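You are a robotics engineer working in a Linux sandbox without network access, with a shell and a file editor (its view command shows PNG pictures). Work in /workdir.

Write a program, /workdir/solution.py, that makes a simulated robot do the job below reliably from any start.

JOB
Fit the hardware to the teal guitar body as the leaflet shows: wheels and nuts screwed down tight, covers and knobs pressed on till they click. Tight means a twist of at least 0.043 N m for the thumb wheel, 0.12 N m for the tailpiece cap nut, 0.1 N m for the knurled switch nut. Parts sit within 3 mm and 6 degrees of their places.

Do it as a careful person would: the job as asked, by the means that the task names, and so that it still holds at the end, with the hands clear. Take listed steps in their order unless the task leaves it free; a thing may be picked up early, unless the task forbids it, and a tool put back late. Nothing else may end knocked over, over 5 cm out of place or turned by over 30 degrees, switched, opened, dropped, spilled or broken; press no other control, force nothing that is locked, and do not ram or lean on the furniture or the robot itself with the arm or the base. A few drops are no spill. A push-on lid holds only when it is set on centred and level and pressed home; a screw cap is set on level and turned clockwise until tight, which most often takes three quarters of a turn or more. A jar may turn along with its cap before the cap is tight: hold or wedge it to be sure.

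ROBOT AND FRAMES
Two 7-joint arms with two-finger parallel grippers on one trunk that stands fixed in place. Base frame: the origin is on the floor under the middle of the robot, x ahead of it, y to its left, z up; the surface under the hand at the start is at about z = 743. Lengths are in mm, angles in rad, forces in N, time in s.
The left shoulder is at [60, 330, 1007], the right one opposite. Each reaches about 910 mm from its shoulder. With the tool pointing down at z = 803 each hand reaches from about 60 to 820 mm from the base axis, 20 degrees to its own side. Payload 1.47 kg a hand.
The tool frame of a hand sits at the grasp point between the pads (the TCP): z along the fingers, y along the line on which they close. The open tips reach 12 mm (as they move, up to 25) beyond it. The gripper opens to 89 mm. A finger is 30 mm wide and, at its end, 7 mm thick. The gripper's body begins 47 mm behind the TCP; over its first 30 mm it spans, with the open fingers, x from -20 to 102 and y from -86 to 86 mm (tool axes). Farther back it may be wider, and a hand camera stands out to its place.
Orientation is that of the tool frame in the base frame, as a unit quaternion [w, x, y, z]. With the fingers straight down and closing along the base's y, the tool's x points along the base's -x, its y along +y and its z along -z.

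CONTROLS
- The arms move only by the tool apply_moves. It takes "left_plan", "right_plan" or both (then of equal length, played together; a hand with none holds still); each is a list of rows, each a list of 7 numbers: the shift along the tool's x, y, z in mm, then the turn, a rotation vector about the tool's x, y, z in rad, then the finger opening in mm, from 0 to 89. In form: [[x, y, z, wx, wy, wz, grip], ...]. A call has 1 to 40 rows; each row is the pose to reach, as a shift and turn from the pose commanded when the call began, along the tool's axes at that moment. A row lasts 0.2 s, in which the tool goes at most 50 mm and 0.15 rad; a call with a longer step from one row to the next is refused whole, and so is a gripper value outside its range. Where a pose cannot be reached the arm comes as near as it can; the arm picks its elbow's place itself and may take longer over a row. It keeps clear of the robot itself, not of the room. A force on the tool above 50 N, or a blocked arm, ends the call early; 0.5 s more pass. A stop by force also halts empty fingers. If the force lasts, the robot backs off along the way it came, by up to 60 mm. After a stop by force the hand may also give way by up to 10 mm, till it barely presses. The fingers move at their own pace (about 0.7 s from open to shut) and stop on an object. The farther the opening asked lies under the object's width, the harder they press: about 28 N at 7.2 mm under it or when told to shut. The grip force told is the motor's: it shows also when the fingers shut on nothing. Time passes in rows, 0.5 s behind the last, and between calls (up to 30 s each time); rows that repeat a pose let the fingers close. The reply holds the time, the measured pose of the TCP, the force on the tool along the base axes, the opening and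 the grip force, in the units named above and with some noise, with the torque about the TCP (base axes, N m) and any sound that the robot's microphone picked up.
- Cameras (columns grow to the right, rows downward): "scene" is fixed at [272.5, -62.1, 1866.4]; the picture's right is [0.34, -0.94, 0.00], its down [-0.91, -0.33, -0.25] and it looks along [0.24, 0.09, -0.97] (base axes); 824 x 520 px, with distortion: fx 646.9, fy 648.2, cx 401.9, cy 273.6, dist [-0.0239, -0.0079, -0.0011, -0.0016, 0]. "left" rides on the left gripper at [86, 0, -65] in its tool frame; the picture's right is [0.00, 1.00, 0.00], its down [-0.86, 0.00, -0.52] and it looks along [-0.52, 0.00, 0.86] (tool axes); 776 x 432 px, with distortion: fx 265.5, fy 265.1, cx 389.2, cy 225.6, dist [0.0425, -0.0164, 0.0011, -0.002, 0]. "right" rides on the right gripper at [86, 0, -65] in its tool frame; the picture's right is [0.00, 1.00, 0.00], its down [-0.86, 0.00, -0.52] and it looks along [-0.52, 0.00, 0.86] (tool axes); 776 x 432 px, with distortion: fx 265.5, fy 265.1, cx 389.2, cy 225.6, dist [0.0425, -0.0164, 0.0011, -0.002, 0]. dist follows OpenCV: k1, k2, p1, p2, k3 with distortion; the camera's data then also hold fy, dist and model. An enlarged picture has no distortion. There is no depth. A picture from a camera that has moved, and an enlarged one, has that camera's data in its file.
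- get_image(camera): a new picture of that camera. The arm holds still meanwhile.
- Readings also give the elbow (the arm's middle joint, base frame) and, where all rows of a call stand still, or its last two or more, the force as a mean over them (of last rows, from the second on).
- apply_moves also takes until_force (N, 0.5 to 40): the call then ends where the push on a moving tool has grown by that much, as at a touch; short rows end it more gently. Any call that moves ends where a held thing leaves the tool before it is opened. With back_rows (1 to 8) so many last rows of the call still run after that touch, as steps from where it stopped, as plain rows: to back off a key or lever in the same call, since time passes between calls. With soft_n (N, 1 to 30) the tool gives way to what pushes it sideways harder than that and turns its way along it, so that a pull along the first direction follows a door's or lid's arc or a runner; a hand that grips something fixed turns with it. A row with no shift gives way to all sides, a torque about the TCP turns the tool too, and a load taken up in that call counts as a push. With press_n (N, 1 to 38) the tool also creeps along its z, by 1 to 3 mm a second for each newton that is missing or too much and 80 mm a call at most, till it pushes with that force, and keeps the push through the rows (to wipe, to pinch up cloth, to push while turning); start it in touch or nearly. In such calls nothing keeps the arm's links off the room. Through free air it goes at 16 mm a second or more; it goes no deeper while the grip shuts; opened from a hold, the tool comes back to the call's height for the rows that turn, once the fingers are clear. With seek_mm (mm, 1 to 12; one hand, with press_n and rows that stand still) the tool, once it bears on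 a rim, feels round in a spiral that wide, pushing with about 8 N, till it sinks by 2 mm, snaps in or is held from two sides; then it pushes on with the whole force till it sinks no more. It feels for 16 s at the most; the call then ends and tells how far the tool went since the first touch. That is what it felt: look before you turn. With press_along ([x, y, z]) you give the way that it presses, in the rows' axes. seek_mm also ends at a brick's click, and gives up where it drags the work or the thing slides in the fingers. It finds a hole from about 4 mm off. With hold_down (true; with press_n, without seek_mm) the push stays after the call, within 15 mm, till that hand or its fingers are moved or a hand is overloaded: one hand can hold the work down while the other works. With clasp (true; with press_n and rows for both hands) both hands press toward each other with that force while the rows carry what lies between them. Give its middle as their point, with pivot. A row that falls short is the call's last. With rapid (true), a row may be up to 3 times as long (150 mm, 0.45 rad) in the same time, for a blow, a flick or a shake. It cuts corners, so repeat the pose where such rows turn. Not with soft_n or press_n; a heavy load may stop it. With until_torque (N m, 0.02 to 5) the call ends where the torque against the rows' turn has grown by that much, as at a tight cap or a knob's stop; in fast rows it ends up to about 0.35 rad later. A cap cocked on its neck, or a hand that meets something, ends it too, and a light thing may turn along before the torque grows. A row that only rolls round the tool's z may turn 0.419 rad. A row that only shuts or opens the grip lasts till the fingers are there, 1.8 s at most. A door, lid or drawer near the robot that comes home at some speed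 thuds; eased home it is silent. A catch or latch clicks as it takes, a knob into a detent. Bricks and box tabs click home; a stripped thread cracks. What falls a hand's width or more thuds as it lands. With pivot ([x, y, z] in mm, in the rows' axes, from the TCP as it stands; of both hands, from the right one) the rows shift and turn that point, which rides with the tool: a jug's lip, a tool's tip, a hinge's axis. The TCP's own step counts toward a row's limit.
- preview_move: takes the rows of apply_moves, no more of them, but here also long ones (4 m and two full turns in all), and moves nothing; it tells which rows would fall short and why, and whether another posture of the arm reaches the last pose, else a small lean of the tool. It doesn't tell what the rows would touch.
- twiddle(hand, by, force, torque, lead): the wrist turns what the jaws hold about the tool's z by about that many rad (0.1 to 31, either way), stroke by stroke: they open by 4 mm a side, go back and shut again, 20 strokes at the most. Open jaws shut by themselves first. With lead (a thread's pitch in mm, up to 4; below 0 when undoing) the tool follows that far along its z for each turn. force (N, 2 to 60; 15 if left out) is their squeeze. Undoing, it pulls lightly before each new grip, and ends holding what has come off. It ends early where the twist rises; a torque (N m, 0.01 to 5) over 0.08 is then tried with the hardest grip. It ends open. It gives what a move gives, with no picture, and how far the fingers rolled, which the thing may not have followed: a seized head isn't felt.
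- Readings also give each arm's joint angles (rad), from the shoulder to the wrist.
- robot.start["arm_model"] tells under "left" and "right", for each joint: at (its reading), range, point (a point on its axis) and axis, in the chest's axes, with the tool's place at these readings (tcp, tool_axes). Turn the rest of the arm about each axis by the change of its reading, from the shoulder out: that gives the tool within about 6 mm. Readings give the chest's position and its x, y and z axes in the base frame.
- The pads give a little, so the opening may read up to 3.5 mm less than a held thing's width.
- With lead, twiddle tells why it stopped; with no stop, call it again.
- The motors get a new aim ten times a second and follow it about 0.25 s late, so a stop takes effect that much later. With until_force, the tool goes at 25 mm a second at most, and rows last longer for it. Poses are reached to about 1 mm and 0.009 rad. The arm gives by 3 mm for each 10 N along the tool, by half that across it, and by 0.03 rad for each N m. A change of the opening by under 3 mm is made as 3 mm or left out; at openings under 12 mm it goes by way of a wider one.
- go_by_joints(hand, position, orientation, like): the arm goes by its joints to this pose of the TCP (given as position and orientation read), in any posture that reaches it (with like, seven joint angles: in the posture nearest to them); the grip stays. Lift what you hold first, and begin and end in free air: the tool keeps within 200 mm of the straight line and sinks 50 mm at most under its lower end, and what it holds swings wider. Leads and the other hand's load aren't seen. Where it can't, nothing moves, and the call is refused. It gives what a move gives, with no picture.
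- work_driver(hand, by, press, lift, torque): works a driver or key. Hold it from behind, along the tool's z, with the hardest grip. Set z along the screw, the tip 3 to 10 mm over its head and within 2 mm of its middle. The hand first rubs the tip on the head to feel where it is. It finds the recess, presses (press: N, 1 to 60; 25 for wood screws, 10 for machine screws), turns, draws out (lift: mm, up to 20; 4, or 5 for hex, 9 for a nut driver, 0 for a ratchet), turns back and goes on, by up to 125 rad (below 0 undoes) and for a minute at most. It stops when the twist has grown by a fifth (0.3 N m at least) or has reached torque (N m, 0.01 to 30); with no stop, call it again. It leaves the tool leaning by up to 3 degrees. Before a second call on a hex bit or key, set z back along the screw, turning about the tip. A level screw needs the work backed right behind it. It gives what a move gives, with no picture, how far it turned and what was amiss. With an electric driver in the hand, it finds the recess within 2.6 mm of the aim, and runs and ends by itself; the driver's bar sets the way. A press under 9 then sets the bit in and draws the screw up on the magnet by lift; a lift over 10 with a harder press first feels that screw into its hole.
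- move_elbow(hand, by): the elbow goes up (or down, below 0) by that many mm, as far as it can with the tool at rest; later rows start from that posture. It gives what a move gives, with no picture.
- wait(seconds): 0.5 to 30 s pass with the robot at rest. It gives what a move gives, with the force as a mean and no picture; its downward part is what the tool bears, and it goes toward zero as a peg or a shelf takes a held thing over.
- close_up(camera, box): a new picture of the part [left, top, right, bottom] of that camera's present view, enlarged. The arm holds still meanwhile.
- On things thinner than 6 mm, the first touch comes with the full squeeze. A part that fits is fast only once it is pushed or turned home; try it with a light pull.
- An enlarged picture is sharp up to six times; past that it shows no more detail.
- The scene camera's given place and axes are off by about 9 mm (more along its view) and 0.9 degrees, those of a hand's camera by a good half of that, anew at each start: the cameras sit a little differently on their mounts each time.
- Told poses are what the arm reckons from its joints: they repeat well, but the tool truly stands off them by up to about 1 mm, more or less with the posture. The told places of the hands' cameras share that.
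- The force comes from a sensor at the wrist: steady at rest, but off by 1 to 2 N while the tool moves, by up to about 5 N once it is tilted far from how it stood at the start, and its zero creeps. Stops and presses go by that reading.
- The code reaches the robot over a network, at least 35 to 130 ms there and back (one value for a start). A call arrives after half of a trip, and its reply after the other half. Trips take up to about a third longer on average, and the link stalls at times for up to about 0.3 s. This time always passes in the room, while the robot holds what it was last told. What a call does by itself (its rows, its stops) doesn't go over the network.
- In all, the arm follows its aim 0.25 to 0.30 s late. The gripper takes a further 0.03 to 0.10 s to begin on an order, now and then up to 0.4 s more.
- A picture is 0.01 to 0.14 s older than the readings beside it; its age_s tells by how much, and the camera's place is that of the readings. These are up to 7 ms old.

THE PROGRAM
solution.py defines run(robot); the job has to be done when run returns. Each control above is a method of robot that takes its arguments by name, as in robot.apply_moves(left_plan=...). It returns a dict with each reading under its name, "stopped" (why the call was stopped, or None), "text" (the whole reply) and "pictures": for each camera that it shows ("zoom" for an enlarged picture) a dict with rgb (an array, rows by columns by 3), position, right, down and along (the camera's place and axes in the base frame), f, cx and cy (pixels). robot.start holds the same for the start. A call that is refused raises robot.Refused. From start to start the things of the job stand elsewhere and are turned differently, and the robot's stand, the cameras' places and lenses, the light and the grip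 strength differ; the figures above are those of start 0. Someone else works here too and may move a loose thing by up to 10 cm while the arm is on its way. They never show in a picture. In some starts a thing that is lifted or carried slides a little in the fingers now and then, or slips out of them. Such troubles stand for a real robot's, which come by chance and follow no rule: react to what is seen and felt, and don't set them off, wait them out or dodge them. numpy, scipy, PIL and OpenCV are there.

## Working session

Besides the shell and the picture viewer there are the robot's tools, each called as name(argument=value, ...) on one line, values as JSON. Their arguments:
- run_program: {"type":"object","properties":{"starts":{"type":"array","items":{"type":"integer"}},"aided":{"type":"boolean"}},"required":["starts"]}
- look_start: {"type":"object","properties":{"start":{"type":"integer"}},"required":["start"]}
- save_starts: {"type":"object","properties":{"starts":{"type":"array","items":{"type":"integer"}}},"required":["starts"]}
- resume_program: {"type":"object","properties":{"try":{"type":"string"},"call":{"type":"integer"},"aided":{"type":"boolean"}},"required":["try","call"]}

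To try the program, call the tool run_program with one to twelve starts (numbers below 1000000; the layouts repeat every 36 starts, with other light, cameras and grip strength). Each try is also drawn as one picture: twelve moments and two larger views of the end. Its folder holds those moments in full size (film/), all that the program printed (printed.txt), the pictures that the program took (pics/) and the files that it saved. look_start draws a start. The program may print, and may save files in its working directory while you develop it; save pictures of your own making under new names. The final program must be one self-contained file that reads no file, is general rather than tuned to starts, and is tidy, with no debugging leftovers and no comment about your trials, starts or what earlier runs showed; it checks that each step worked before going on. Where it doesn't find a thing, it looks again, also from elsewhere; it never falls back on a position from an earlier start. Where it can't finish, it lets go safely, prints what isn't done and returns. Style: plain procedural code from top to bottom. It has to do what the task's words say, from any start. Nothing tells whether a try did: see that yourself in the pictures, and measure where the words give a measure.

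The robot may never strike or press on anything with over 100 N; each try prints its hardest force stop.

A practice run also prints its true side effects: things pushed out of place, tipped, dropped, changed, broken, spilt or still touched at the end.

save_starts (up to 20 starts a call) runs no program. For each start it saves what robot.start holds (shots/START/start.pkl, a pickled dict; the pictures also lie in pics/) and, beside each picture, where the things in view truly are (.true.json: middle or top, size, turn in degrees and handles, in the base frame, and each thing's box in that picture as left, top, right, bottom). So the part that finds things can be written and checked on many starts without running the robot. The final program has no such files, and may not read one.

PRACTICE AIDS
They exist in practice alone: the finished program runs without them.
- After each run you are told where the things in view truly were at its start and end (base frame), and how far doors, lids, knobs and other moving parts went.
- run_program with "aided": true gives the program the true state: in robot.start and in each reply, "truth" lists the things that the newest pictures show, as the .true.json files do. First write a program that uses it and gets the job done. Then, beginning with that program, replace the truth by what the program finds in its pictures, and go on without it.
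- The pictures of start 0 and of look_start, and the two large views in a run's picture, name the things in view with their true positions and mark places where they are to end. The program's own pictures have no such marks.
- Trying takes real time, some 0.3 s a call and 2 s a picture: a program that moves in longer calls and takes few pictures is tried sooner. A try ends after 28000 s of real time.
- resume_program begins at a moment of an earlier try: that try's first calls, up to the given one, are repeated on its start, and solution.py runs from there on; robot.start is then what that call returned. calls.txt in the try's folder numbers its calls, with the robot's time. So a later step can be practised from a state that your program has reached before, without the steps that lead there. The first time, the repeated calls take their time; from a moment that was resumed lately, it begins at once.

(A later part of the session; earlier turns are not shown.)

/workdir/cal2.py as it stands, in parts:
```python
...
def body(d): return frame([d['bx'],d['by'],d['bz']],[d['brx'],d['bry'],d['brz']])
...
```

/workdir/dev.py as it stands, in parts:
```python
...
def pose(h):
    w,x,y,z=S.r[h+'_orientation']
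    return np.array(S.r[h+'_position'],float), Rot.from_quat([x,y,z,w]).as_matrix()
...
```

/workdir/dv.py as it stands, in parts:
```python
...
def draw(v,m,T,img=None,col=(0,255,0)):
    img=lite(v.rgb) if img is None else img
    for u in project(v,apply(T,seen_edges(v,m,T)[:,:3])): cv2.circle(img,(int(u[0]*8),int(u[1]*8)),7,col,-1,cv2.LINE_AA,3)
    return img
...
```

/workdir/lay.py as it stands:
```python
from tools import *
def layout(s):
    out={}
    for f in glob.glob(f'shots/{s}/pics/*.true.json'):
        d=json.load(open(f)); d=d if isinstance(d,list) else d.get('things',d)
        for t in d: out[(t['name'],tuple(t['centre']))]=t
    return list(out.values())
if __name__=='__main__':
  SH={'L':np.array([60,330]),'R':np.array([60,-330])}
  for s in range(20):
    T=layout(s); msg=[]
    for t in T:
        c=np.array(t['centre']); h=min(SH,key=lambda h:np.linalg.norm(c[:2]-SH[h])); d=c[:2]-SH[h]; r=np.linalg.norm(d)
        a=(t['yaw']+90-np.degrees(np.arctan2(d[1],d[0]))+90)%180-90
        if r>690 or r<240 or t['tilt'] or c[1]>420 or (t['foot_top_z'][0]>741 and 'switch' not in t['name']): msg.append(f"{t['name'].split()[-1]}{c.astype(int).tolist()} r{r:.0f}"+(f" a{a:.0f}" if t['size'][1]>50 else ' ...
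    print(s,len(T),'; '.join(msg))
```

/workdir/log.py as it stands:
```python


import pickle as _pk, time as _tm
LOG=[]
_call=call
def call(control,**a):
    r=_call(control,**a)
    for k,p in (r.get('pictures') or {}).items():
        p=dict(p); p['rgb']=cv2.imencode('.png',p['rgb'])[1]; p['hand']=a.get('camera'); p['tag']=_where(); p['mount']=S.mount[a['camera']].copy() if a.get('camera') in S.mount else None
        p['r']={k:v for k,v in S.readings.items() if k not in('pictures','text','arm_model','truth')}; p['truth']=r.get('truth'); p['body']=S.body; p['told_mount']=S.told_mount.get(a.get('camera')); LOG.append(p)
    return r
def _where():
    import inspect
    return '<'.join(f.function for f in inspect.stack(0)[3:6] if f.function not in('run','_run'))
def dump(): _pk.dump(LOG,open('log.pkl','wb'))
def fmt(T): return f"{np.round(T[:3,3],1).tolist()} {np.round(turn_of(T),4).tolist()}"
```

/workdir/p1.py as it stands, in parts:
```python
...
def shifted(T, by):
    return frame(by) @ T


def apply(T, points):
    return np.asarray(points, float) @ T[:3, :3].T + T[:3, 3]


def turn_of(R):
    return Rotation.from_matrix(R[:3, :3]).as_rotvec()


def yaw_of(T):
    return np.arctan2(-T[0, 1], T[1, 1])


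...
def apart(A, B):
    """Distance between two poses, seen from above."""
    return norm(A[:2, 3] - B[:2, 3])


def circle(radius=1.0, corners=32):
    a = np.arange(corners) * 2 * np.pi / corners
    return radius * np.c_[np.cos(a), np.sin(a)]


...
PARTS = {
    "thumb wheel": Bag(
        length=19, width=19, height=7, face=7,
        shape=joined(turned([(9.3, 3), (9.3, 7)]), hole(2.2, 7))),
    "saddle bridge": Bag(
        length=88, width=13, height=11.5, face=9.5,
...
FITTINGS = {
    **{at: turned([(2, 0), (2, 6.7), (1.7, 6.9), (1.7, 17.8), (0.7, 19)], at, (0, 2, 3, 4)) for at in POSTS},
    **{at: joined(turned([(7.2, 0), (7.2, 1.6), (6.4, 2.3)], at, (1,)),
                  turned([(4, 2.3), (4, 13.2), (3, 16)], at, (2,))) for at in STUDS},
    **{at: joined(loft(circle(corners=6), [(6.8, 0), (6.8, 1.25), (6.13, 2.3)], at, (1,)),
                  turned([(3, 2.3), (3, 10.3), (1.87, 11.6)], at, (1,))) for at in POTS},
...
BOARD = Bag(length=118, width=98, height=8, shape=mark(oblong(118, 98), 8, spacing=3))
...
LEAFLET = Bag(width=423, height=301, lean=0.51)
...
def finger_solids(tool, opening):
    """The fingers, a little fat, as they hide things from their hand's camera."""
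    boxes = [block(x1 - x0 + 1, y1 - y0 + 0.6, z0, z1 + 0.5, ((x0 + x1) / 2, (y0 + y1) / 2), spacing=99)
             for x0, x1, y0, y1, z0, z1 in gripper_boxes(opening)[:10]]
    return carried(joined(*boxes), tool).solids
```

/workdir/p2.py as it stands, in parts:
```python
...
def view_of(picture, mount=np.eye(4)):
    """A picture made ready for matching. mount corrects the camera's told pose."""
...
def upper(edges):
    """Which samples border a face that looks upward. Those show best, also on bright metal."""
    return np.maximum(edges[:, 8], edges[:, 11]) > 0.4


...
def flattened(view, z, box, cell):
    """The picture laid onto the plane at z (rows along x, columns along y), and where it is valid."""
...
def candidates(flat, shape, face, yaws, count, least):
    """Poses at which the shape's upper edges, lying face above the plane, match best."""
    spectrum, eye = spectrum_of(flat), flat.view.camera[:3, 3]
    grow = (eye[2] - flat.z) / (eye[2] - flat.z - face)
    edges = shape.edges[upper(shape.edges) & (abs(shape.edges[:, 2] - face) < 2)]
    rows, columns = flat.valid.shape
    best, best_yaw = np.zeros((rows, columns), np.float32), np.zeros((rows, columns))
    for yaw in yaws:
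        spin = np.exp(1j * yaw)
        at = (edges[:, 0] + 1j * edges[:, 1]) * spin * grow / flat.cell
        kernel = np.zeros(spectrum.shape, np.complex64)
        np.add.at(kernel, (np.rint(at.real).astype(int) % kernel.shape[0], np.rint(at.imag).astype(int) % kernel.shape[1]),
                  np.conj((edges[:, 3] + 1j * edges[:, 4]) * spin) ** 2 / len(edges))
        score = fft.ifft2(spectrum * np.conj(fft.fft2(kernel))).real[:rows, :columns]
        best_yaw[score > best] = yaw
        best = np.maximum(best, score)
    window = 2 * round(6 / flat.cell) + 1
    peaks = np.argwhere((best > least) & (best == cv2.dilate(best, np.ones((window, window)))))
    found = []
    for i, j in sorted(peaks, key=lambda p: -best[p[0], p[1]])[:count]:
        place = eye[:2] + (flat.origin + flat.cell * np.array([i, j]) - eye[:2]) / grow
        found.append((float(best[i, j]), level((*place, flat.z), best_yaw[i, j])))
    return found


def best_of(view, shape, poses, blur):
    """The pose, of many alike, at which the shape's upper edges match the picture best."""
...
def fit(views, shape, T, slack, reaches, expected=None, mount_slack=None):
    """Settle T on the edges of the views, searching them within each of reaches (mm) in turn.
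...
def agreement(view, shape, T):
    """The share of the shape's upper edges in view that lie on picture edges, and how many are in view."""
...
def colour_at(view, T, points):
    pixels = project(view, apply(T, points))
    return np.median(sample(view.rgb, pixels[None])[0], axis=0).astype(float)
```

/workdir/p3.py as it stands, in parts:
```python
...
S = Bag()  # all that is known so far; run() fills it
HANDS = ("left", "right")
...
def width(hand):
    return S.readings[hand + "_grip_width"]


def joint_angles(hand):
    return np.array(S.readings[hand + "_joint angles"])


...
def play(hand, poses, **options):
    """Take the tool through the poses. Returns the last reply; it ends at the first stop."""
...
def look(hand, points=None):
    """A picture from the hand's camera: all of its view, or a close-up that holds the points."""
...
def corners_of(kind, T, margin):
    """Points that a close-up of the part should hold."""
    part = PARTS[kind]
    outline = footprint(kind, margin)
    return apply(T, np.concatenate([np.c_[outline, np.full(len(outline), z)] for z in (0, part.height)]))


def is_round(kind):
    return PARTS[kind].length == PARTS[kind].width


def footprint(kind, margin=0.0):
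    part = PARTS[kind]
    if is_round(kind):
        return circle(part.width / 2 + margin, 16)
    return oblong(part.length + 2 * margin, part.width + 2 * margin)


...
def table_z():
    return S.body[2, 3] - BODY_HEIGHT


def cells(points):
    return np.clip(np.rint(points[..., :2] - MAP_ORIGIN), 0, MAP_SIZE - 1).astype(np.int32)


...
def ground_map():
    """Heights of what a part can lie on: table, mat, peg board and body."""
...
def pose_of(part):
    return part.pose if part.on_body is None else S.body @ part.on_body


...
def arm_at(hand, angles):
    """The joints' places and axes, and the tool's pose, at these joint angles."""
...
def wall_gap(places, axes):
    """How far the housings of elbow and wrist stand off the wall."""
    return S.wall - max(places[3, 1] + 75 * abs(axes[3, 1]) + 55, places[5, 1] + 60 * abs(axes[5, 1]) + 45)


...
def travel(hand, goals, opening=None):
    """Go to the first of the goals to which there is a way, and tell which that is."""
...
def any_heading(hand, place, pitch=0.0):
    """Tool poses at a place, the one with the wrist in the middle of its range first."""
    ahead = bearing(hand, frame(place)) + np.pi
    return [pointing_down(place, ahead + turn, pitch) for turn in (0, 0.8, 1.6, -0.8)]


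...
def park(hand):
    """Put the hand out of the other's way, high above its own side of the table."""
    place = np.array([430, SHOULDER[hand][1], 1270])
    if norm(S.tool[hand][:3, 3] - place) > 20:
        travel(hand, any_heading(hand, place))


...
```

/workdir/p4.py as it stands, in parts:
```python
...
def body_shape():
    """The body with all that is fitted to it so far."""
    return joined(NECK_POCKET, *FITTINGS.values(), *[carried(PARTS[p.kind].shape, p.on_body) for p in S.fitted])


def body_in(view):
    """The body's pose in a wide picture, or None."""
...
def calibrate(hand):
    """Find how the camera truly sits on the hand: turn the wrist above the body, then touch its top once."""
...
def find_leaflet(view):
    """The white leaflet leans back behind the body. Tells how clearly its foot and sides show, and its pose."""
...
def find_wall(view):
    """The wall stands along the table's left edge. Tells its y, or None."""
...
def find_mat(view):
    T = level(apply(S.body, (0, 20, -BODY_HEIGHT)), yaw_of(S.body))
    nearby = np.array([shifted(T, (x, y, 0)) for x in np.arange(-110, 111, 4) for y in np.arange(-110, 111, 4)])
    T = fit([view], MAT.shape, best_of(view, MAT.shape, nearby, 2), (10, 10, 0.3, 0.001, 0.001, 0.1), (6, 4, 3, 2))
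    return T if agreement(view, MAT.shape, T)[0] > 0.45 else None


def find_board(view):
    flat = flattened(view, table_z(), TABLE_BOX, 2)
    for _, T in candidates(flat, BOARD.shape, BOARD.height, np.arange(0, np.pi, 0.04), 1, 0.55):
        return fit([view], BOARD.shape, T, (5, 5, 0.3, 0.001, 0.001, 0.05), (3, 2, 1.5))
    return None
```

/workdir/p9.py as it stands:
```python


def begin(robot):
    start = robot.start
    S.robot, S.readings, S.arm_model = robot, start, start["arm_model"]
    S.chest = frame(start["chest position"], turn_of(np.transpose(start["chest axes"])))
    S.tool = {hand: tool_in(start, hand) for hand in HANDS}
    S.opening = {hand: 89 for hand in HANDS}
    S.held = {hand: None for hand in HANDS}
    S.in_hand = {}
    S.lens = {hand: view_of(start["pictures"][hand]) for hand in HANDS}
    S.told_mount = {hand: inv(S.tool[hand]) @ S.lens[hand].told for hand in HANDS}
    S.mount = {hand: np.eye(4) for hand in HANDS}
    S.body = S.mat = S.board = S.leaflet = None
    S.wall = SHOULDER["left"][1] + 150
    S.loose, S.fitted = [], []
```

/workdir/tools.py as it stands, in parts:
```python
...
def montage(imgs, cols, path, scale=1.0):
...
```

View /workdir/tmp/a.png

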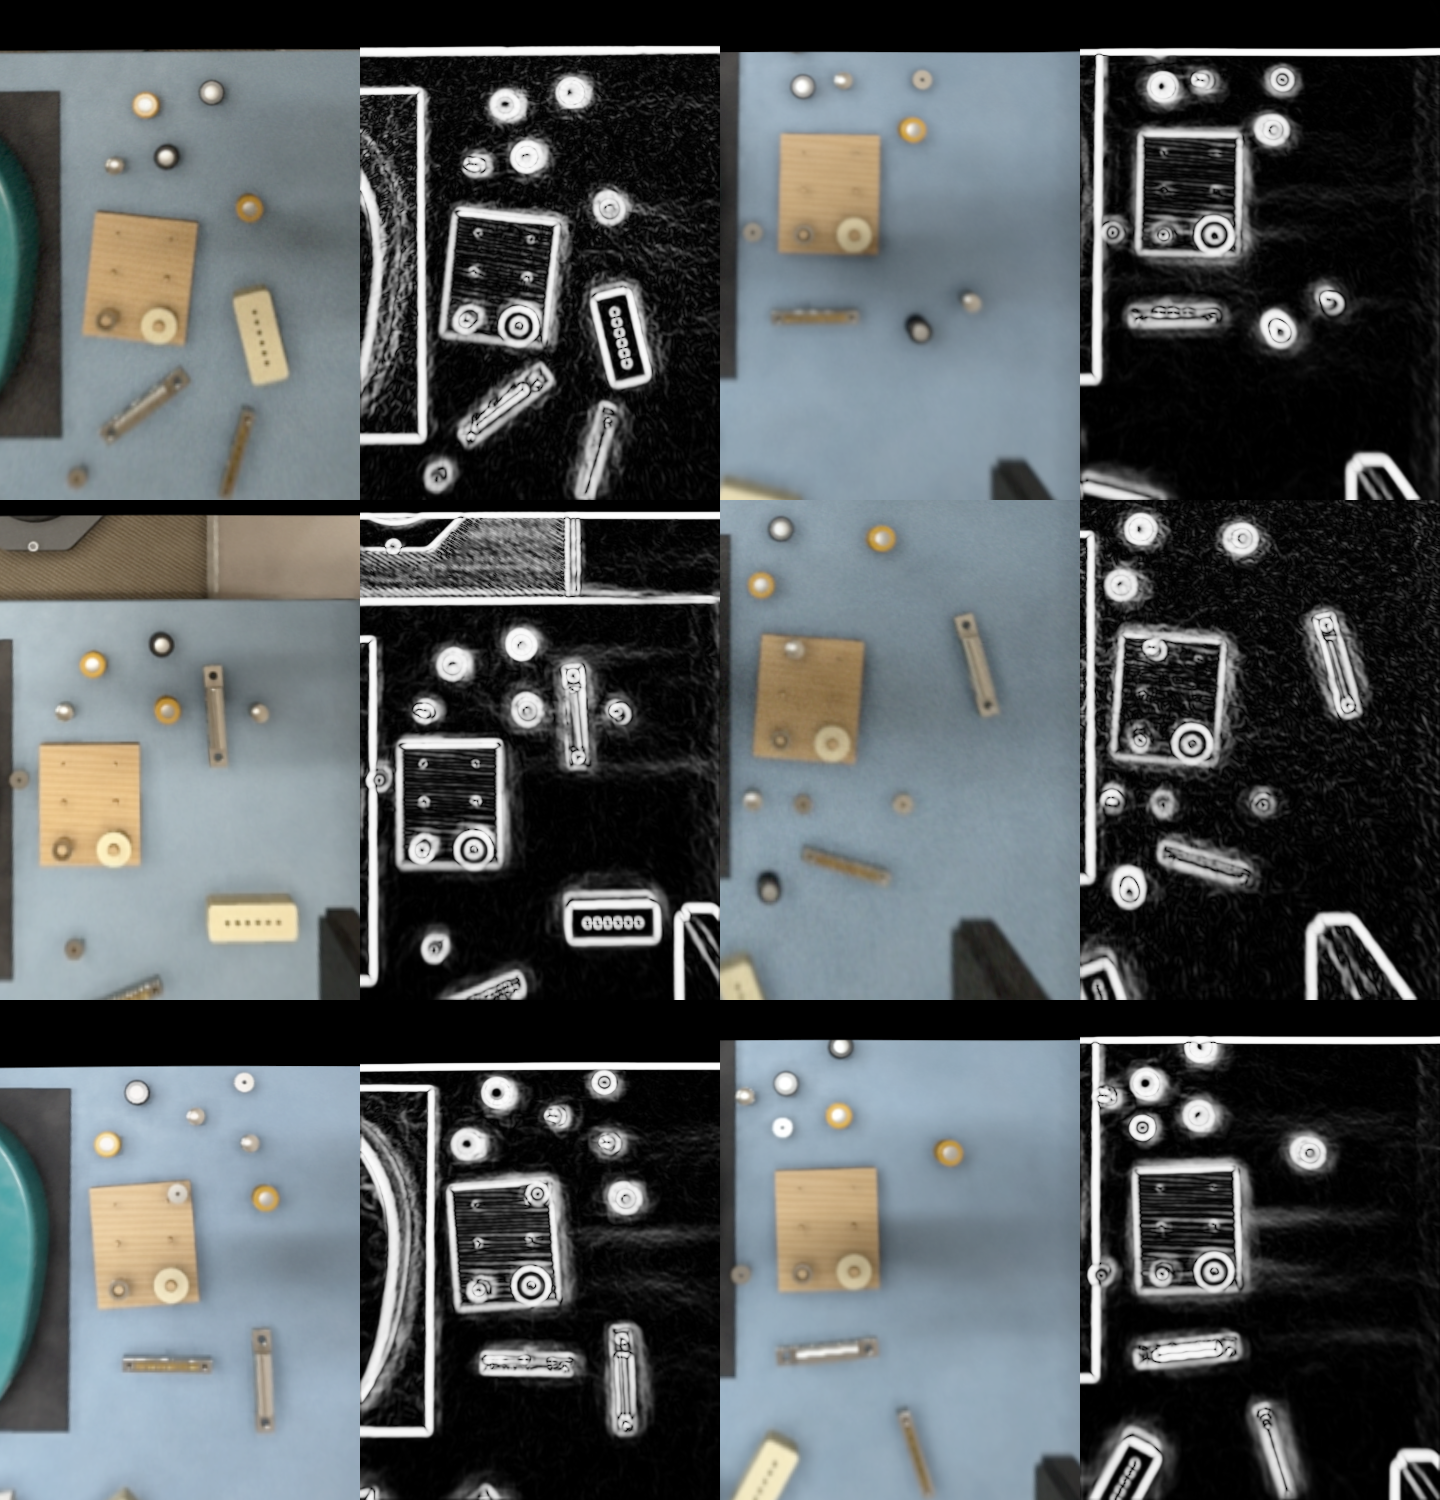

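```bash
cd /workdir && python3 - <<'E'
s=open('p2.py').read()
s=s.replace("edges = shape.edges[upper(shape.edges) & (abs(shape.edges[:, 2] - face) < 2)]","edges = shape.edges[upper(shape.edges) & (shape.edges[:, 12] > 0) & (abs(shape.edges[:, 2] - face) < 2)]")
open('p2.py','w').write(s)
E
python3 t5.py
cat > p5.py <<'E'


# ---------------------------------------------------------------- finding the parts

PEDESTALS = {"switch ring": 7, "switch nut": 5}  # how high these two stand on the peg board
SMALL = [kind for kind in PARTS if is_round(kind) and kind != "black knob"]
LONG = [kind for kind in PARTS if not is_round(kind)]


def new_part(kind, pose, on_body=None):
    return Bag(kind=kind, pose=pose, on_body=on_body)


def covers(part, place, margin):
    x, y, _ = apply(inv(pose_of(part)), place)
    size = PARTS[part.kind]
    return abs(x) < size.length / 2 + margin and abs(y) < size.width / 2 + margin


def levels_under(kind, T):
    """The heights at which a part may rest there, and whether the ground under it is uneven."""
    at = cells(apply(T, np.c_[footprint(kind, 1), np.zeros(len(footprint(kind)))]))
    levels = [float(z) for z in np.unique(ground_map()[at[:, 0], at[:, 1]])]
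    uneven = len(levels) > 1
    if kind in PEDESTALS and any(abs(z - table_z() - BOARD.height) < 0.5 for z in levels):
        levels.append(table_z() + BOARD.height + PEDESTALS[kind])
    return levels, uneven


def slack_of(kind, T):
    """How far a lying part may be from a level pose on the ground."""
    spin = 1e-4 if is_round(kind) else 0.1
    if levels_under(kind, T)[1]:
        return 5, 5, 2.5, 0.12, 0.12, spin
    return 5, 5, 0.6, 0.004, 0.004, spin


def sightings(view, kind, near, radius):
    """The ways in which a part of this kind could lie near that pose in a close-up, as (agreement, pose)."""
    size, found = PARTS[kind], []
    yaws = [0] if is_round(kind) else yaw_of(near) + np.arange(-0.3, 0.31, 0.03)
    (x, y, _), half = near[:3, 3], radius + size.length / 2 + size.height + 4
    for z in levels_under(kind, near)[0]:
        flat = flattened(view, z, (x - half, x + half, y - half, y + half), 0.5 if is_round(kind) else 0.7)
        for _, T in candidates(flat, size.shape, size.face, yaws, 2, 0.15):
            if apart(T, near) < radius:
                T = fit([view], size.shape, T, slack_of(kind, T), (1.5, 1, 0.8, 0.6, 0.5, 0.4))
                share, count = agreement(view, size.shape, T)
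                found.append((share * min(1, count / 20), T))
    return found


def knob_kind(view, T):
    red, _, blue = colour_at(view, T, np.c_[circle(10.5), np.full(32, 13.5)])
    return "gold knob" if (red - blue) / (red + blue + 20) > 0.2 else "black knob"


def examine(hand, kinds, near):
    """Take a close-up of a spot and tell what part, of these kinds, lies there; or None."""
    view = look(hand, corners_of(kinds[0], near, 14))
    found = [(share, kind, T) for kind in kinds for share, T in sightings(view, kind, near, 16)]
    share, kind, T = max(found, key=lambda one: one[0], default=(0, None, None))
    if share < 0.55:
        return None
    return new_part(knob_kind(view, T) if "knob" in kind else kind, T)


def spots_in(view):
    """Where a wide picture may show a part, as (kinds, pose): long parts first, and the likeliest first."""
    (x, y, z), spots = view.camera[:3, 3], []
    reach = 1.1 * (z - table_z())
    box = (max(x - reach, 150), min(x + reach, 920), max(y - reach, -560), min(y + reach, S.wall - 20))
    ground = ground_map()
    for height in (table_z(), S.body[2, 3]):
        flat = flattened(view, height, box, 1.2)
        for kind in LONG + SMALL:
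            size = PARTS[kind]
            yaws = [0] if is_round(kind) else np.arange(0, np.pi, 0.07)
            for score, T in candidates(flat, size.shape, size.face, yaws, 20, 0.48 if is_round(kind) else 0.4):
                if abs(ground[tuple(cells(T[:3, 3]))] - height) < 20:
                    spots.append((is_round(kind), -score, kind, T))
    spots.sort(key=lambda spot: spot[:2])
    return [(SMALL if small else [kind] + [k for k in LONG if k != kind], T) for small, _, kind, T in spots]


def explained(T):
    """Whether something known accounts for what shows at this spot."""
    place = T[:3, 3]
    if any(covers(part, place, 5) for part in S.loose + S.fitted):
        return True
    if S.leaflet is not None:
        x, y, _ = apply(inv(S.leaflet), place)
        if x > 0 and abs(y) < LEAFLET.width / 2:
            return True
    on_body = apply(inv(S.body), place)
    return on_body[2] > -20 and any(norm(on_body[:2] - at) < 9 for at in FITTINGS)


def survey(hand):
    """Note the surroundings and every loose part that the hand's camera sees from where it is."""
    view = look(hand)
    S.board = S.board if (board := find_board(view)) is None else board
    clearness, leaflet = find_leaflet(view)
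    if clearness > max(0.4, S.leaflet_clearness):
        S.leaflet, S.leaflet_clearness = leaflet, clearness
    examined = []
    for kinds, T in spots_in(view):
        if not explained(T) and not any(kinds[0] in same and apart(T, other) < 14 for same, other in examined):
            examined.append((kinds, T))
            part = examine(hand, kinds, T)
            if part is not None and not any(covers(other, part.pose[:3, 3], 0) for other in S.loose + S.fitted):
                S.loose.append(part)
    return view
E
sed -i 's/    S.wall = SHOULDER/    S.leaflet_clearness = 0\n    S.wall = SHOULDER/' p9.py
cat > e11.py <<'E'
def run(robot):
    try: go(robot)
    finally: dump()
def st(tag,h):
    r=S.readings; print(tag,h,r['time'],r[h+'_joint angles'],round(wall_gap(*arm_at('left',joint_angles('left'))[:2])))
def go(robot):
    begin(robot)
    first={h:view_of(robot.start['pictures'][h]) for h in HANDS}
    for h in HANDS: first[h].blockers=finger_solids(S.tool[h],width(h))
    S.body=body_in(first['right'])
    for h,places in (('right',[(430,-170),(620,-200),(620,20)]),('left',[(640,150),(650,310),(450,300)])):
        calibrate(h); st('cal',h)
        v=first[h]; v.camera=v.told@S.mount[h]
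        if h=='right': S.mat=find_mat(v)
        else: S.wall=find_wall(v); print('wall',S.wall-S.body[1,3])
        for x,y in places:
            travel(h,any_heading(h,(x,y,1010),.3),opening=89); play(h,[S.tool[h]]*2)
            n=len(LOG); v=survey(h); print(len(LOG)-n,len(S.loose),round(S.leaflet_clearness,2),end=' ')
        st('surv',h)
    park('left')
    for p in S.loose: print(p.kind[:7],np.round(p.pose[:3,3]).astype(int).tolist(),end='; ')
    _pk.dump({k:getattr(S,k) for k in('body','mat','board','leaflet','wall','loose','mount')},open('state.pkl','wb'))
E
./mk log.py e11.py
```

```text
thumb wheel [0, 0.51, 0.53, 0.54, 0.54, 0.56, 0.58, 0.63, 0.81, 0.84, 0.84, 0.85, 0.85] FALSE [0.62, 0.63, 0.63, 0.64, 0.65, 0.72, 0.73, 0.74]
saddle bridge [0.37, 0.47, 0.48, 0.66] FALSE [0.46, 0.46, 0.46, 0.49, 0.5, 0.5, 0.51, 0.51]
tailpiece [0, 0.52, 0.68, 0.72, 0.81] FALSE [0.58, 0.58, 0.59, 0.59, 0.59, 0.6, 0.6, 0.65]
cap nut [0, 0, 0.59, 0.6, 0.61, 0.65, 0.66, 0.66, 0.66, 0.67, 0.68, 0.68, 0.7, 0.71, 0.71, 0.71, 0.71, 0.72, 0.73, 0.74, 0.75, 0.88] FALSE [0.82, 0.83, 0.86, 0.86, 0.87, 0.87, 0.87, 0.89]
switch ring [0.85, 0.88, 0.88, 0.88, 0.89, 0.9, 0.9, 0.9, 0.9, 0.92] FALSE [0.36, 0.36, 0.37, 0.37, 0.37, 0.39, 0.4, 0.41]
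switch nut [0, 0, 0, 0.57, 0.63, 0.64, 0.68, 0.69, 0.71, 0.72, 0.76] FALSE [0.75, 0.78, 0.79, 0.8, 0.82, 0.83, 0.83, 0.84]
pickup [0.48, 0.56, 0.61, 0.66, 0.67, 0.69, 0.69, 0.69, 0.7, 0.71, 0.71, 0.71, 0.72, 0.73, 0.74, 0.75] FALSE [0.31, 0.32, 0.33, 0.33, 0.36, 0.4, 0.43, 0.46]
cover [0.6, 0.74, 0.75, 0.76, 0.8, 0.8, 0.8, 0.87] FALSE [0.47, 0.48, 0.48, 0.49, 0.49, 0.49, 0.49, 0.5]
gold knob [0.75, 0.77, 0.78, 0.79, 0.8, 0.83, 0.85, 0.85, 0.85, 0.86, 0.88, 0.88, 0.88, 0.89, 0.89, 0.89, 0.89, 0.9, 0.9, 0.9, 0.91, 0.91, 0.92, 0.92, 0.92, 0.92, 0.93, 0.93, 0.93, 0.93, 0.94, 0.96, 0.96, 0.96] FALSE [0.51, 0.51, 0.52, 0.52, 0.52, 0.53, 0.55, 0.61]
black knob [] FALSE []
```

run_program(starts=[1,2,13,16])

```text
start 1: the program ran to its end; ended at 145 s after 145 calls; force stops 0; side effects: none; picture: runs/019_start1/film.png
truly, at the start (base frame, mm): saddle bridge middle [382.0, 366.0, 746.0], turned 10.0 degrees; tailpiece middle [577.0, 226.0, 746.0], turned -5.0 degrees; switch ring middle [512.0, 256.0, 756.0], turned -82.0 degrees; soapbar pickup middle [332.0, -380.0, 751.0], turned 37.0 degrees; soapbar pickup middle [586.0, -388.0, 751.0], turned 154.0 degrees; knurled switch nut middle [519.0, 207.0, 756.0], turned -82.0 degrees; soapbar cover middle [692.0, 272.0, 747.0], turned -101.0 degrees; thumb wheel middle [353.0, 276.0, 743.0], turned -175.0 degrees; tailpiece cap nut middle [503.0, 317.0, 747.0], turned -177.0 degrees; soapbar cover middle [719.0, -367.0, 747.0], turned -172.0 degrees; thumb wheel middle [485.0, 179.0, 751.0], turned -24.0 degrees; tailpiece cap nut middle [297.0, -111.0, 747.0], turned -57.0 degrees; gold knob middle [584.0, 330.0, 747.0], turned 155.0 degrees; black knob middle [683.0, 63.0, 747.0], turned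 -156.0 degrees; gold knob middle [326.0, 197.0, 747.0], turned -152.0 degrees; black knob middle [300.0, 250.0, 747.0], turned 11.0 degrees
truly, at the end (base frame, mm): saddle bridge middle [382.0, 366.0, 746.0], turned 10.0 degrees; tailpiece middle [577.0, 226.0, 746.0], turned -5.0 degrees; switch ring middle [512.0, 256.0, 756.0], turned -82.0 degrees; soapbar pickup middle [332.0, -380.0, 751.0], turned 37.0 degrees; soapbar pickup middle [586.0, -388.0, 751.0], turned 154.0 degrees; knurled switch nut middle [519.0, 207.0, 756.0], turned -82.0 degrees; soapbar cover middle [692.0, 272.0, 747.0], turned -101.0 degrees; thumb wheel middle [353.0, 276.0, 743.0], turned -175.0 degrees; tailpiece cap nut middle [503.0, 317.0, 747.0], turned -177.0 degrees; soapbar cover middle [719.0, -367.0, 747.0], turned -172.0 degrees; thumb wheel middle [485.0, 179.0, 751.0], turned -24.0 degrees; tailpiece cap nut middle [297.0, -111.0, 747.0], turned -57.0 degrees; gold knob middle [584.0, 330.0, 747.0], turned 155.0 degrees; black knob middle [683.0, 63.0, 747.0], turned -156.0 degrees; gold knob middle [326.0, 197.0, 747.0], turned -152.0 degrees; black knob middle [300.0, 250.0, 747.0], turned 11.0 degrees
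cal right 27.6 [1.41, 0.532, -0.901, 2.028, 0.56, 0.846, 1.716] 23
19 5 0 22 8 0.7 23 18 0.7 surv right 63.3 [1.054, 0.497, -0.656, 1.445, 0.374, 1.012, -0.208] 23
cal left 106.3 [0.867, 0.51, -0.168, 1.772, 0.11, 0.871, 2.025] 177
wall 616.0
15 18 0.7 9 18 0.7 11 18 0.7 surv left 133.8 [0.23, -0.438, -0.028, 2.405, -0.293, 1.009, 1.066] 19
cover [721, -366, 740]; pickup [588, -388, 740]; tailpie [515, -301, 785]; gold kn [324, 195, 740]; cap nut [297, -112, 740]; pickup [332, -384, 740]; black k [681, 61, 740]; thumb w [483, 174, 748]; cover [691, 271, 740]; tailpie [576, 224, 740]; saddle  [381, 362, 739]; black k [301, 246, 740]; switch  [512, 254, 755]; gold kn [583, 327, 740]; switch  [519, 204, 753]; thumb w [353, 272, 740]; cap nut [502, 314, 740]; cap nut [358, -89, 785];

start 2: the program crashed; ended at 93 s after 119 calls; force stops 0; side effects: none; picture: runs/019_start2/film.png
truly, at the start (base frame, mm): saddle bridge middle [544.0, 213.0, 746.0], turned 1.0 degrees; tailpiece middle [671.0, 61.0, 746.0], turned 1.0 degrees; switch ring middle [458.0, 250.0, 756.0], turned -91.0 degrees; soapbar pickup middle [304.0, -396.0, 751.0], turned -82.0 degrees; soapbar pickup middle [425.0, -379.0, 751.0], turned -85.0 degrees; knurled switch nut middle [457.0, 200.0, 756.0], turned -91.0 degrees; soapbar cover middle [737.0, 158.0, 747.0], turned -15.0 degrees; thumb wheel middle [459.0, 150.0, 743.0], turned 143.0 degrees; tailpiece cap nut middle [305.0, 239.0, 747.0], turned -106.0 degrees; soapbar cover middle [610.0, -383.0, 747.0], turned -73.0 degrees; thumb wheel middle [304.0, 320.0, 743.0], turned -26.0 degrees; tailpiece cap nut middle [526.0, 369.0, 747.0], turned 137.0 degrees; gold knob middle [354.0, 309.0, 747.0], turned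 84.0 degrees; black knob middle [556.0, 318.0, 747.0], turned -167.0 degrees; gold knob middle [265.0, 192.0, 747.0], turned 171.0 degrees; black knob middle [312.0, 199.0, 747.0], turned -9.0 degrees
truly, at the end (base frame, mm): saddle bridge middle [544.0, 213.0, 746.0], turned 1.0 degrees; tailpiece middle [671.0, 61.0, 746.0], turned 1.0 degrees; switch ring middle [458.0, 250.0, 756.0], turned -91.0 degrees; soapbar pickup middle [304.0, -396.0, 751.0], turned -82.0 degrees; soapbar pickup middle [425.0, -379.0, 751.0], turned -85.0 degrees; knurled switch nut middle [457.0, 200.0, 756.0], turned -91.0 degrees; soapbar cover middle [737.0, 158.0, 747.0], turned -15.0 degrees; thumb wheel middle [459.0, 150.0, 743.0], turned 143.0 degrees; tailpiece cap nut middle [305.0, 239.0, 747.0], turned -106.0 degrees; soapbar cover middle [610.0, -383.0, 747.0], turned -73.0 degrees; thumb wheel middle [304.0, 320.0, 743.0], turned -26.0 degrees; tailpiece cap nut middle [526.0, 369.0, 747.0], turned 137.0 degrees; gold knob middle [354.0, 309.0, 747.0], turned 84.0 degrees; black knob middle [556.0, 318.0, 747.0], turned -167.0 degrees; gold knob middle [265.0, 192.0, 747.0], turned 171.0 degrees; black knob middle [312.0, 199.0, 747.0], turned -9.0 degrees
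cal right 28.1 [1.868, 0.806, -1.365, 2.145, 0.96, 1.054, 1.438] 15
38 8 0 26 12 0.78 23 18 0.78 surv right 66.1 [1.239, 0.595, -0.941, 1.44, 0.574, 1.063, -0.311] 15
Traceback (most recent call last):
  File "solution.py", line 1071, in run
    try: go(robot)
         ~~^^^^^^^
  File "solution.py", line 1081, in go
    calibrate(h); st('cal',h)
    ~~~~~~~~~^^^
  File "solution.py", line 852, in calibrate
    raise Setback("the body's edges are not where they were")
<run_path>.Setback: the body's edges are not where they were

start 13: the program ran to its end; ended at 138 s after 156 calls; force stops 0; side effects: none; picture: runs/019_start13/film.png
truly, at the start (base frame, mm): saddle bridge middle [643.0, 415.0, 746.0], turned 8.0 degrees; tailpiece middle [541.0, 469.0, 746.0], turned -117.0 degrees; switch ring middle [581.0, 339.0, 756.0], turned -89.0 degrees; soapbar pickup middle [410.0, -274.0, 751.0], turned -91.0 degrees; soapbar pickup middle [522.0, -295.0, 751.0], turned 131.0 degrees; knurled switch nut middle [582.0, 289.0, 756.0], turned -89.0 degrees; soapbar cover middle [823.0, 311.0, 747.0], turned -35.0 degrees; thumb wheel middle [366.0, 308.0, 743.0], turned 93.0 degrees; tailpiece cap nut middle [539.0, 242.0, 749.0], turned -91.0 degrees; soapbar cover middle [706.0, -272.0, 747.0], turned 112.0 degrees; thumb wheel middle [644.0, 296.0, 743.0], turned -2.0 degrees; tailpiece cap nut middle [434.0, 395.0, 747.0], turned 46.0 degrees; gold knob middle [348.0, 205.0, 747.0], turned 71.0 degrees; black knob middle [357.0, 388.0, 747.0], turned -31.0 degrees; gold knob middle [801.0, 393.0, 747.0], turned -87.0 degrees; black knob middle [721.0, 329.0, 747.0], turned -136.0 degrees
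truly, at the end (base frame, mm): saddle bridge middle [643.0, 415.0, 746.0], turned 8.0 degrees; tailpiece middle [541.0, 469.0, 746.0], turned -117.0 degrees; switch ring middle [581.0, 339.0, 756.0], turned -89.0 degrees; soapbar pickup middle [410.0, -274.0, 751.0], turned -91.0 degrees; soapbar pickup middle [522.0, -295.0, 751.0], turned 131.0 degrees; knurled switch nut middle [582.0, 289.0, 756.0], turned -89.0 degrees; soapbar cover middle [823.0, 311.0, 747.0], turned -35.0 degrees; thumb wheel middle [366.0, 308.0, 743.0], turned 93.0 degrees; tailpiece cap nut middle [539.0, 242.0, 749.0], turned -91.0 degrees; soapbar cover middle [706.0, -272.0, 747.0], turned 112.0 degrees; thumb wheel middle [644.0, 296.0, 743.0], turned -2.0 degrees; tailpiece cap nut middle [434.0, 395.0, 747.0], turned 46.0 degrees; gold knob middle [348.0, 205.0, 747.0], turned 71.0 degrees; black knob middle [357.0, 388.0, 747.0], turned -31.0 degrees; gold knob middle [801.0, 393.0, 747.0], turned -87.0 degrees; black knob middle [721.0, 329.0, 747.0], turned -136.0 degrees
cal right 30.9 [0.92, 0.644, -0.316, 1.573, 0.227, 0.962, 1.974] 13
15 4 0 21 4 0.65 25 12 0.65 surv right 63.5 [0.616, 0.412, -0.07, 1.47, 0.035, 0.956, -0.021] 13
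cal left 100.2 [-0.026, 0.538, 0.628, 1.855, -0.4, 0.881, -1.831] 59
wall 619.0000000000001
24 15 0.75 12 15 0.75 12 16 0.75 surv left 129.6 [-0.079, -0.522, 0.14, 2.492, 0.103, 0.869, -0.075] 155
pickup [522, -297, 740]; pickup [409, -276, 740]; cover [705, -272, 740]; gold kn [345, 204, 740]; saddle  [641, 414, 740]; black k [354, 386, 740]; switch  [579, 337, 755]; switch  [581, 287, 753]; thumb w [642, 295, 740]; thumb w [363, 306, 740]; cap nut [432, 393, 740]; cap nut [537, 241, 740]; cover [820, 311, 739]; black k [719, 329, 739]; gold kn [798, 393, 739]; tailpie [539, 469, 739];

start 16: the program ran to its end; ended at 136 s after 179 calls; force stops 0; side effects: none; picture: runs/019_start16/film.png
truly, at the start (base frame, mm): saddle bridge middle [543.0, 300.0, 746.0], turned -28.0 degrees; tailpiece middle [635.0, 254.0, 746.0], turned 14.0 degrees; switch ring middle [459.0, 283.0, 756.0], turned -90.0 degrees; soapbar pickup middle [257.0, -342.0, 751.0], turned -175.0 degrees; soapbar pickup middle [454.0, -325.0, 751.0], turned -103.0 degrees; knurled switch nut middle [459.0, 233.0, 756.0], turned -90.0 degrees; soapbar cover middle [736.0, 266.0, 747.0], turned -109.0 degrees; thumb wheel middle [662.0, 86.0, 743.0], turned 140.0 degrees; tailpiece cap nut middle [293.0, 332.0, 747.0], turned -60.0 degrees; soapbar cover middle [598.0, -332.0, 747.0], turned 67.0 degrees; thumb wheel middle [603.0, 364.0, 743.0], turned -174.0 degrees; tailpiece cap nut middle [307.0, 246.0, 747.0], turned 98.0 degrees; gold knob middle [248.0, 250.0, 747.0], turned -111.0 degrees; black knob middle [280.0, 204.0, 747.0], turned -100.0 degrees; gold knob middle [408.0, 436.0, 747.0], turned 17.0 degrees; black knob middle [355.0, 371.0, 747.0],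 turned 165.0 degrees
truly, at the end (base frame, mm): saddle bridge middle [543.0, 300.0, 746.0], turned -28.0 degrees; tailpiece middle [635.0, 254.0, 746.0], turned 14.0 degrees; switch ring middle [459.0, 283.0, 756.0], turned -90.0 degrees; soapbar pickup middle [257.0, -342.0, 751.0], turned -175.0 degrees; soapbar pickup middle [454.0, -325.0, 751.0], turned -103.0 degrees; knurled switch nut middle [459.0, 233.0, 756.0], turned -90.0 degrees; soapbar cover middle [736.0, 266.0, 747.0], turned -109.0 degrees; thumb wheel middle [662.0, 86.0, 743.0], turned 140.0 degrees; tailpiece cap nut middle [293.0, 332.0, 747.0], turned -60.0 degrees; soapbar cover middle [598.0, -332.0, 747.0], turned 67.0 degrees; thumb wheel middle [603.0, 364.0, 743.0], turned -174.0 degrees; tailpiece cap nut middle [307.0, 246.0, 747.0], turned 98.0 degrees; gold knob middle [248.0, 250.0, 747.0], turned -111.0 degrees; black knob middle [280.0, 204.0, 747.0], turned -100.0 degrees; gold knob middle [408.0, 436.0, 747.0], turned 17.0 degrees; black knob middle [355.0, 371.0, 747.0], turned 165.0 degrees
cal right 30.2 [0.703, 0.291, 0.012, 2.086, 0.002, 0.761, 2.11] 15
27 6 0 17 7 0.79 25 14 0.79 surv right 62.1 [0.504, 0.408, 0.07, 1.475, -0.038, 0.958, 0.031] 15
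cal left 96.4 [0.045, 0.408, 0.709, 2.075, -0.38, 0.785, -1.822] 81
wall 614.5000000000001
22 14 0.79 16 15 0.79 25 19 0.79 surv left 125.1 [-0.124, -0.525, 0.173, 2.491, 0.131, 0.873, -0.108] 105
cover [599, -332, 740]; pickup [455, -325, 740]; tailpie [226, -163, 740]; tailpie [226, 43, 740]; pickup [257, -342, 741]; black k [281, 206, 740]; thumb w [664, 87, 740]; tailpie [636, 255, 740]; saddle  [544, 302, 740]; cover [737, 266, 740]; switch  [460, 285, 755]; thumb w [605, 366, 740]; black k [355, 374, 740]; switch  [459, 234, 753]; gold kn [410, 436, 740]; tailpie [227, 332, 740]; gold kn [249, 249, 740]; cap nut [294, 332, 740]; cap nut [308, 245, 740];
```

```bash
cd /workdir && cat > t7.py <<'E'
for f in ('p1','p2','p3','p4','p5','p9','dv'): exec(open(f+'.py').read())
L=pickle.load(open('runs/019_start2/log.pkl','rb')); out=[]
begin(Bag(start=pickle.load(open('shots/2/start.pkl','rb'))))
for p in L:
    if 'calibrate' not in p['tag']: continue
    p['rgb']=cv2.imdecode(p['rgb'],1); v=view_of(p); S.body=p['body']; shape=body_shape()
    v.blockers=finger_solids(v.told@inv(p['told_mount']),89)
    nearby = np.array([shifted(S.body, (x, y, 0)) for x in np.arange(-24, 25, 1.5) for y in np.arange(-24, 25, 1.5)])
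    B=best_of(v, shape, nearby, 4); T = fit([v], shape, B, (10, 10, 10, 0.02, 0.02, 0.03), (4, 3, 2, 1.5, 1))
    print(p['hand'],v.f,S.body[:3,3].round(1),turn_of(S.body).round(3),B[:3,3].round(1),T[:3,3].round(1),turn_of(T).round(3),agreement(v,shape,T))
    out.append(draw(v,shape,T))
montage(out,2,'tmp/a.png',1.0)
E
python3 t7.py
```

```text
right 431.9 [ 436.9 -122.7  778.4] [-0.005 -0.003  0.009] [ 436.9 -121.2  778.4] [ 437.3 -120.6  779.6] [-0.006 -0.003  0.009] (0.8706691861152649, 436)
right 431.9 [ 436.9 -122.7  778.4] [-0.005 -0.003  0.009] [ 441.4 -118.2  778.4] [ 441.8 -117.8  779. ] [0.003 0.003 0.01 ] (0.8830459117889404, 500)
right 431.9 [ 436.9 -122.7  778.4] [-0.005 -0.003  0.009] [ 441.4 -122.7  778.4] [ 442.  -123.3  778.8] [ 0.005 -0.006  0.01 ] (0.9015251994132996, 365)
left 435.2 [ 440.4 -120.5  785. ] [ 0.001 -0.002  0.01 ] [ 441.9 -120.5  785. ] [ 440.5 -125.3  774.3] [ 0.008  0.005 -0.007] (0.8014527559280396, 413)
left 435.2 [ 440.4 -120.5  785. ] [ 0.001 -0.002  0.01 ] [ 437.4 -117.5  785. ] [ 434.1 -117.5  775.2] [ 0.001 -0.006 -0.006] (0.9067796468734741, 354)
left 435.2 [ 440.4 -120.5  785. ] [ 0.001 -0.002  0.01 ] [ 438.9 -111.5  785. ] [ 440.7 -114.7  778.5] [ 0.021 -0.023  0.007] (0.5415918231010437, 531)
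```

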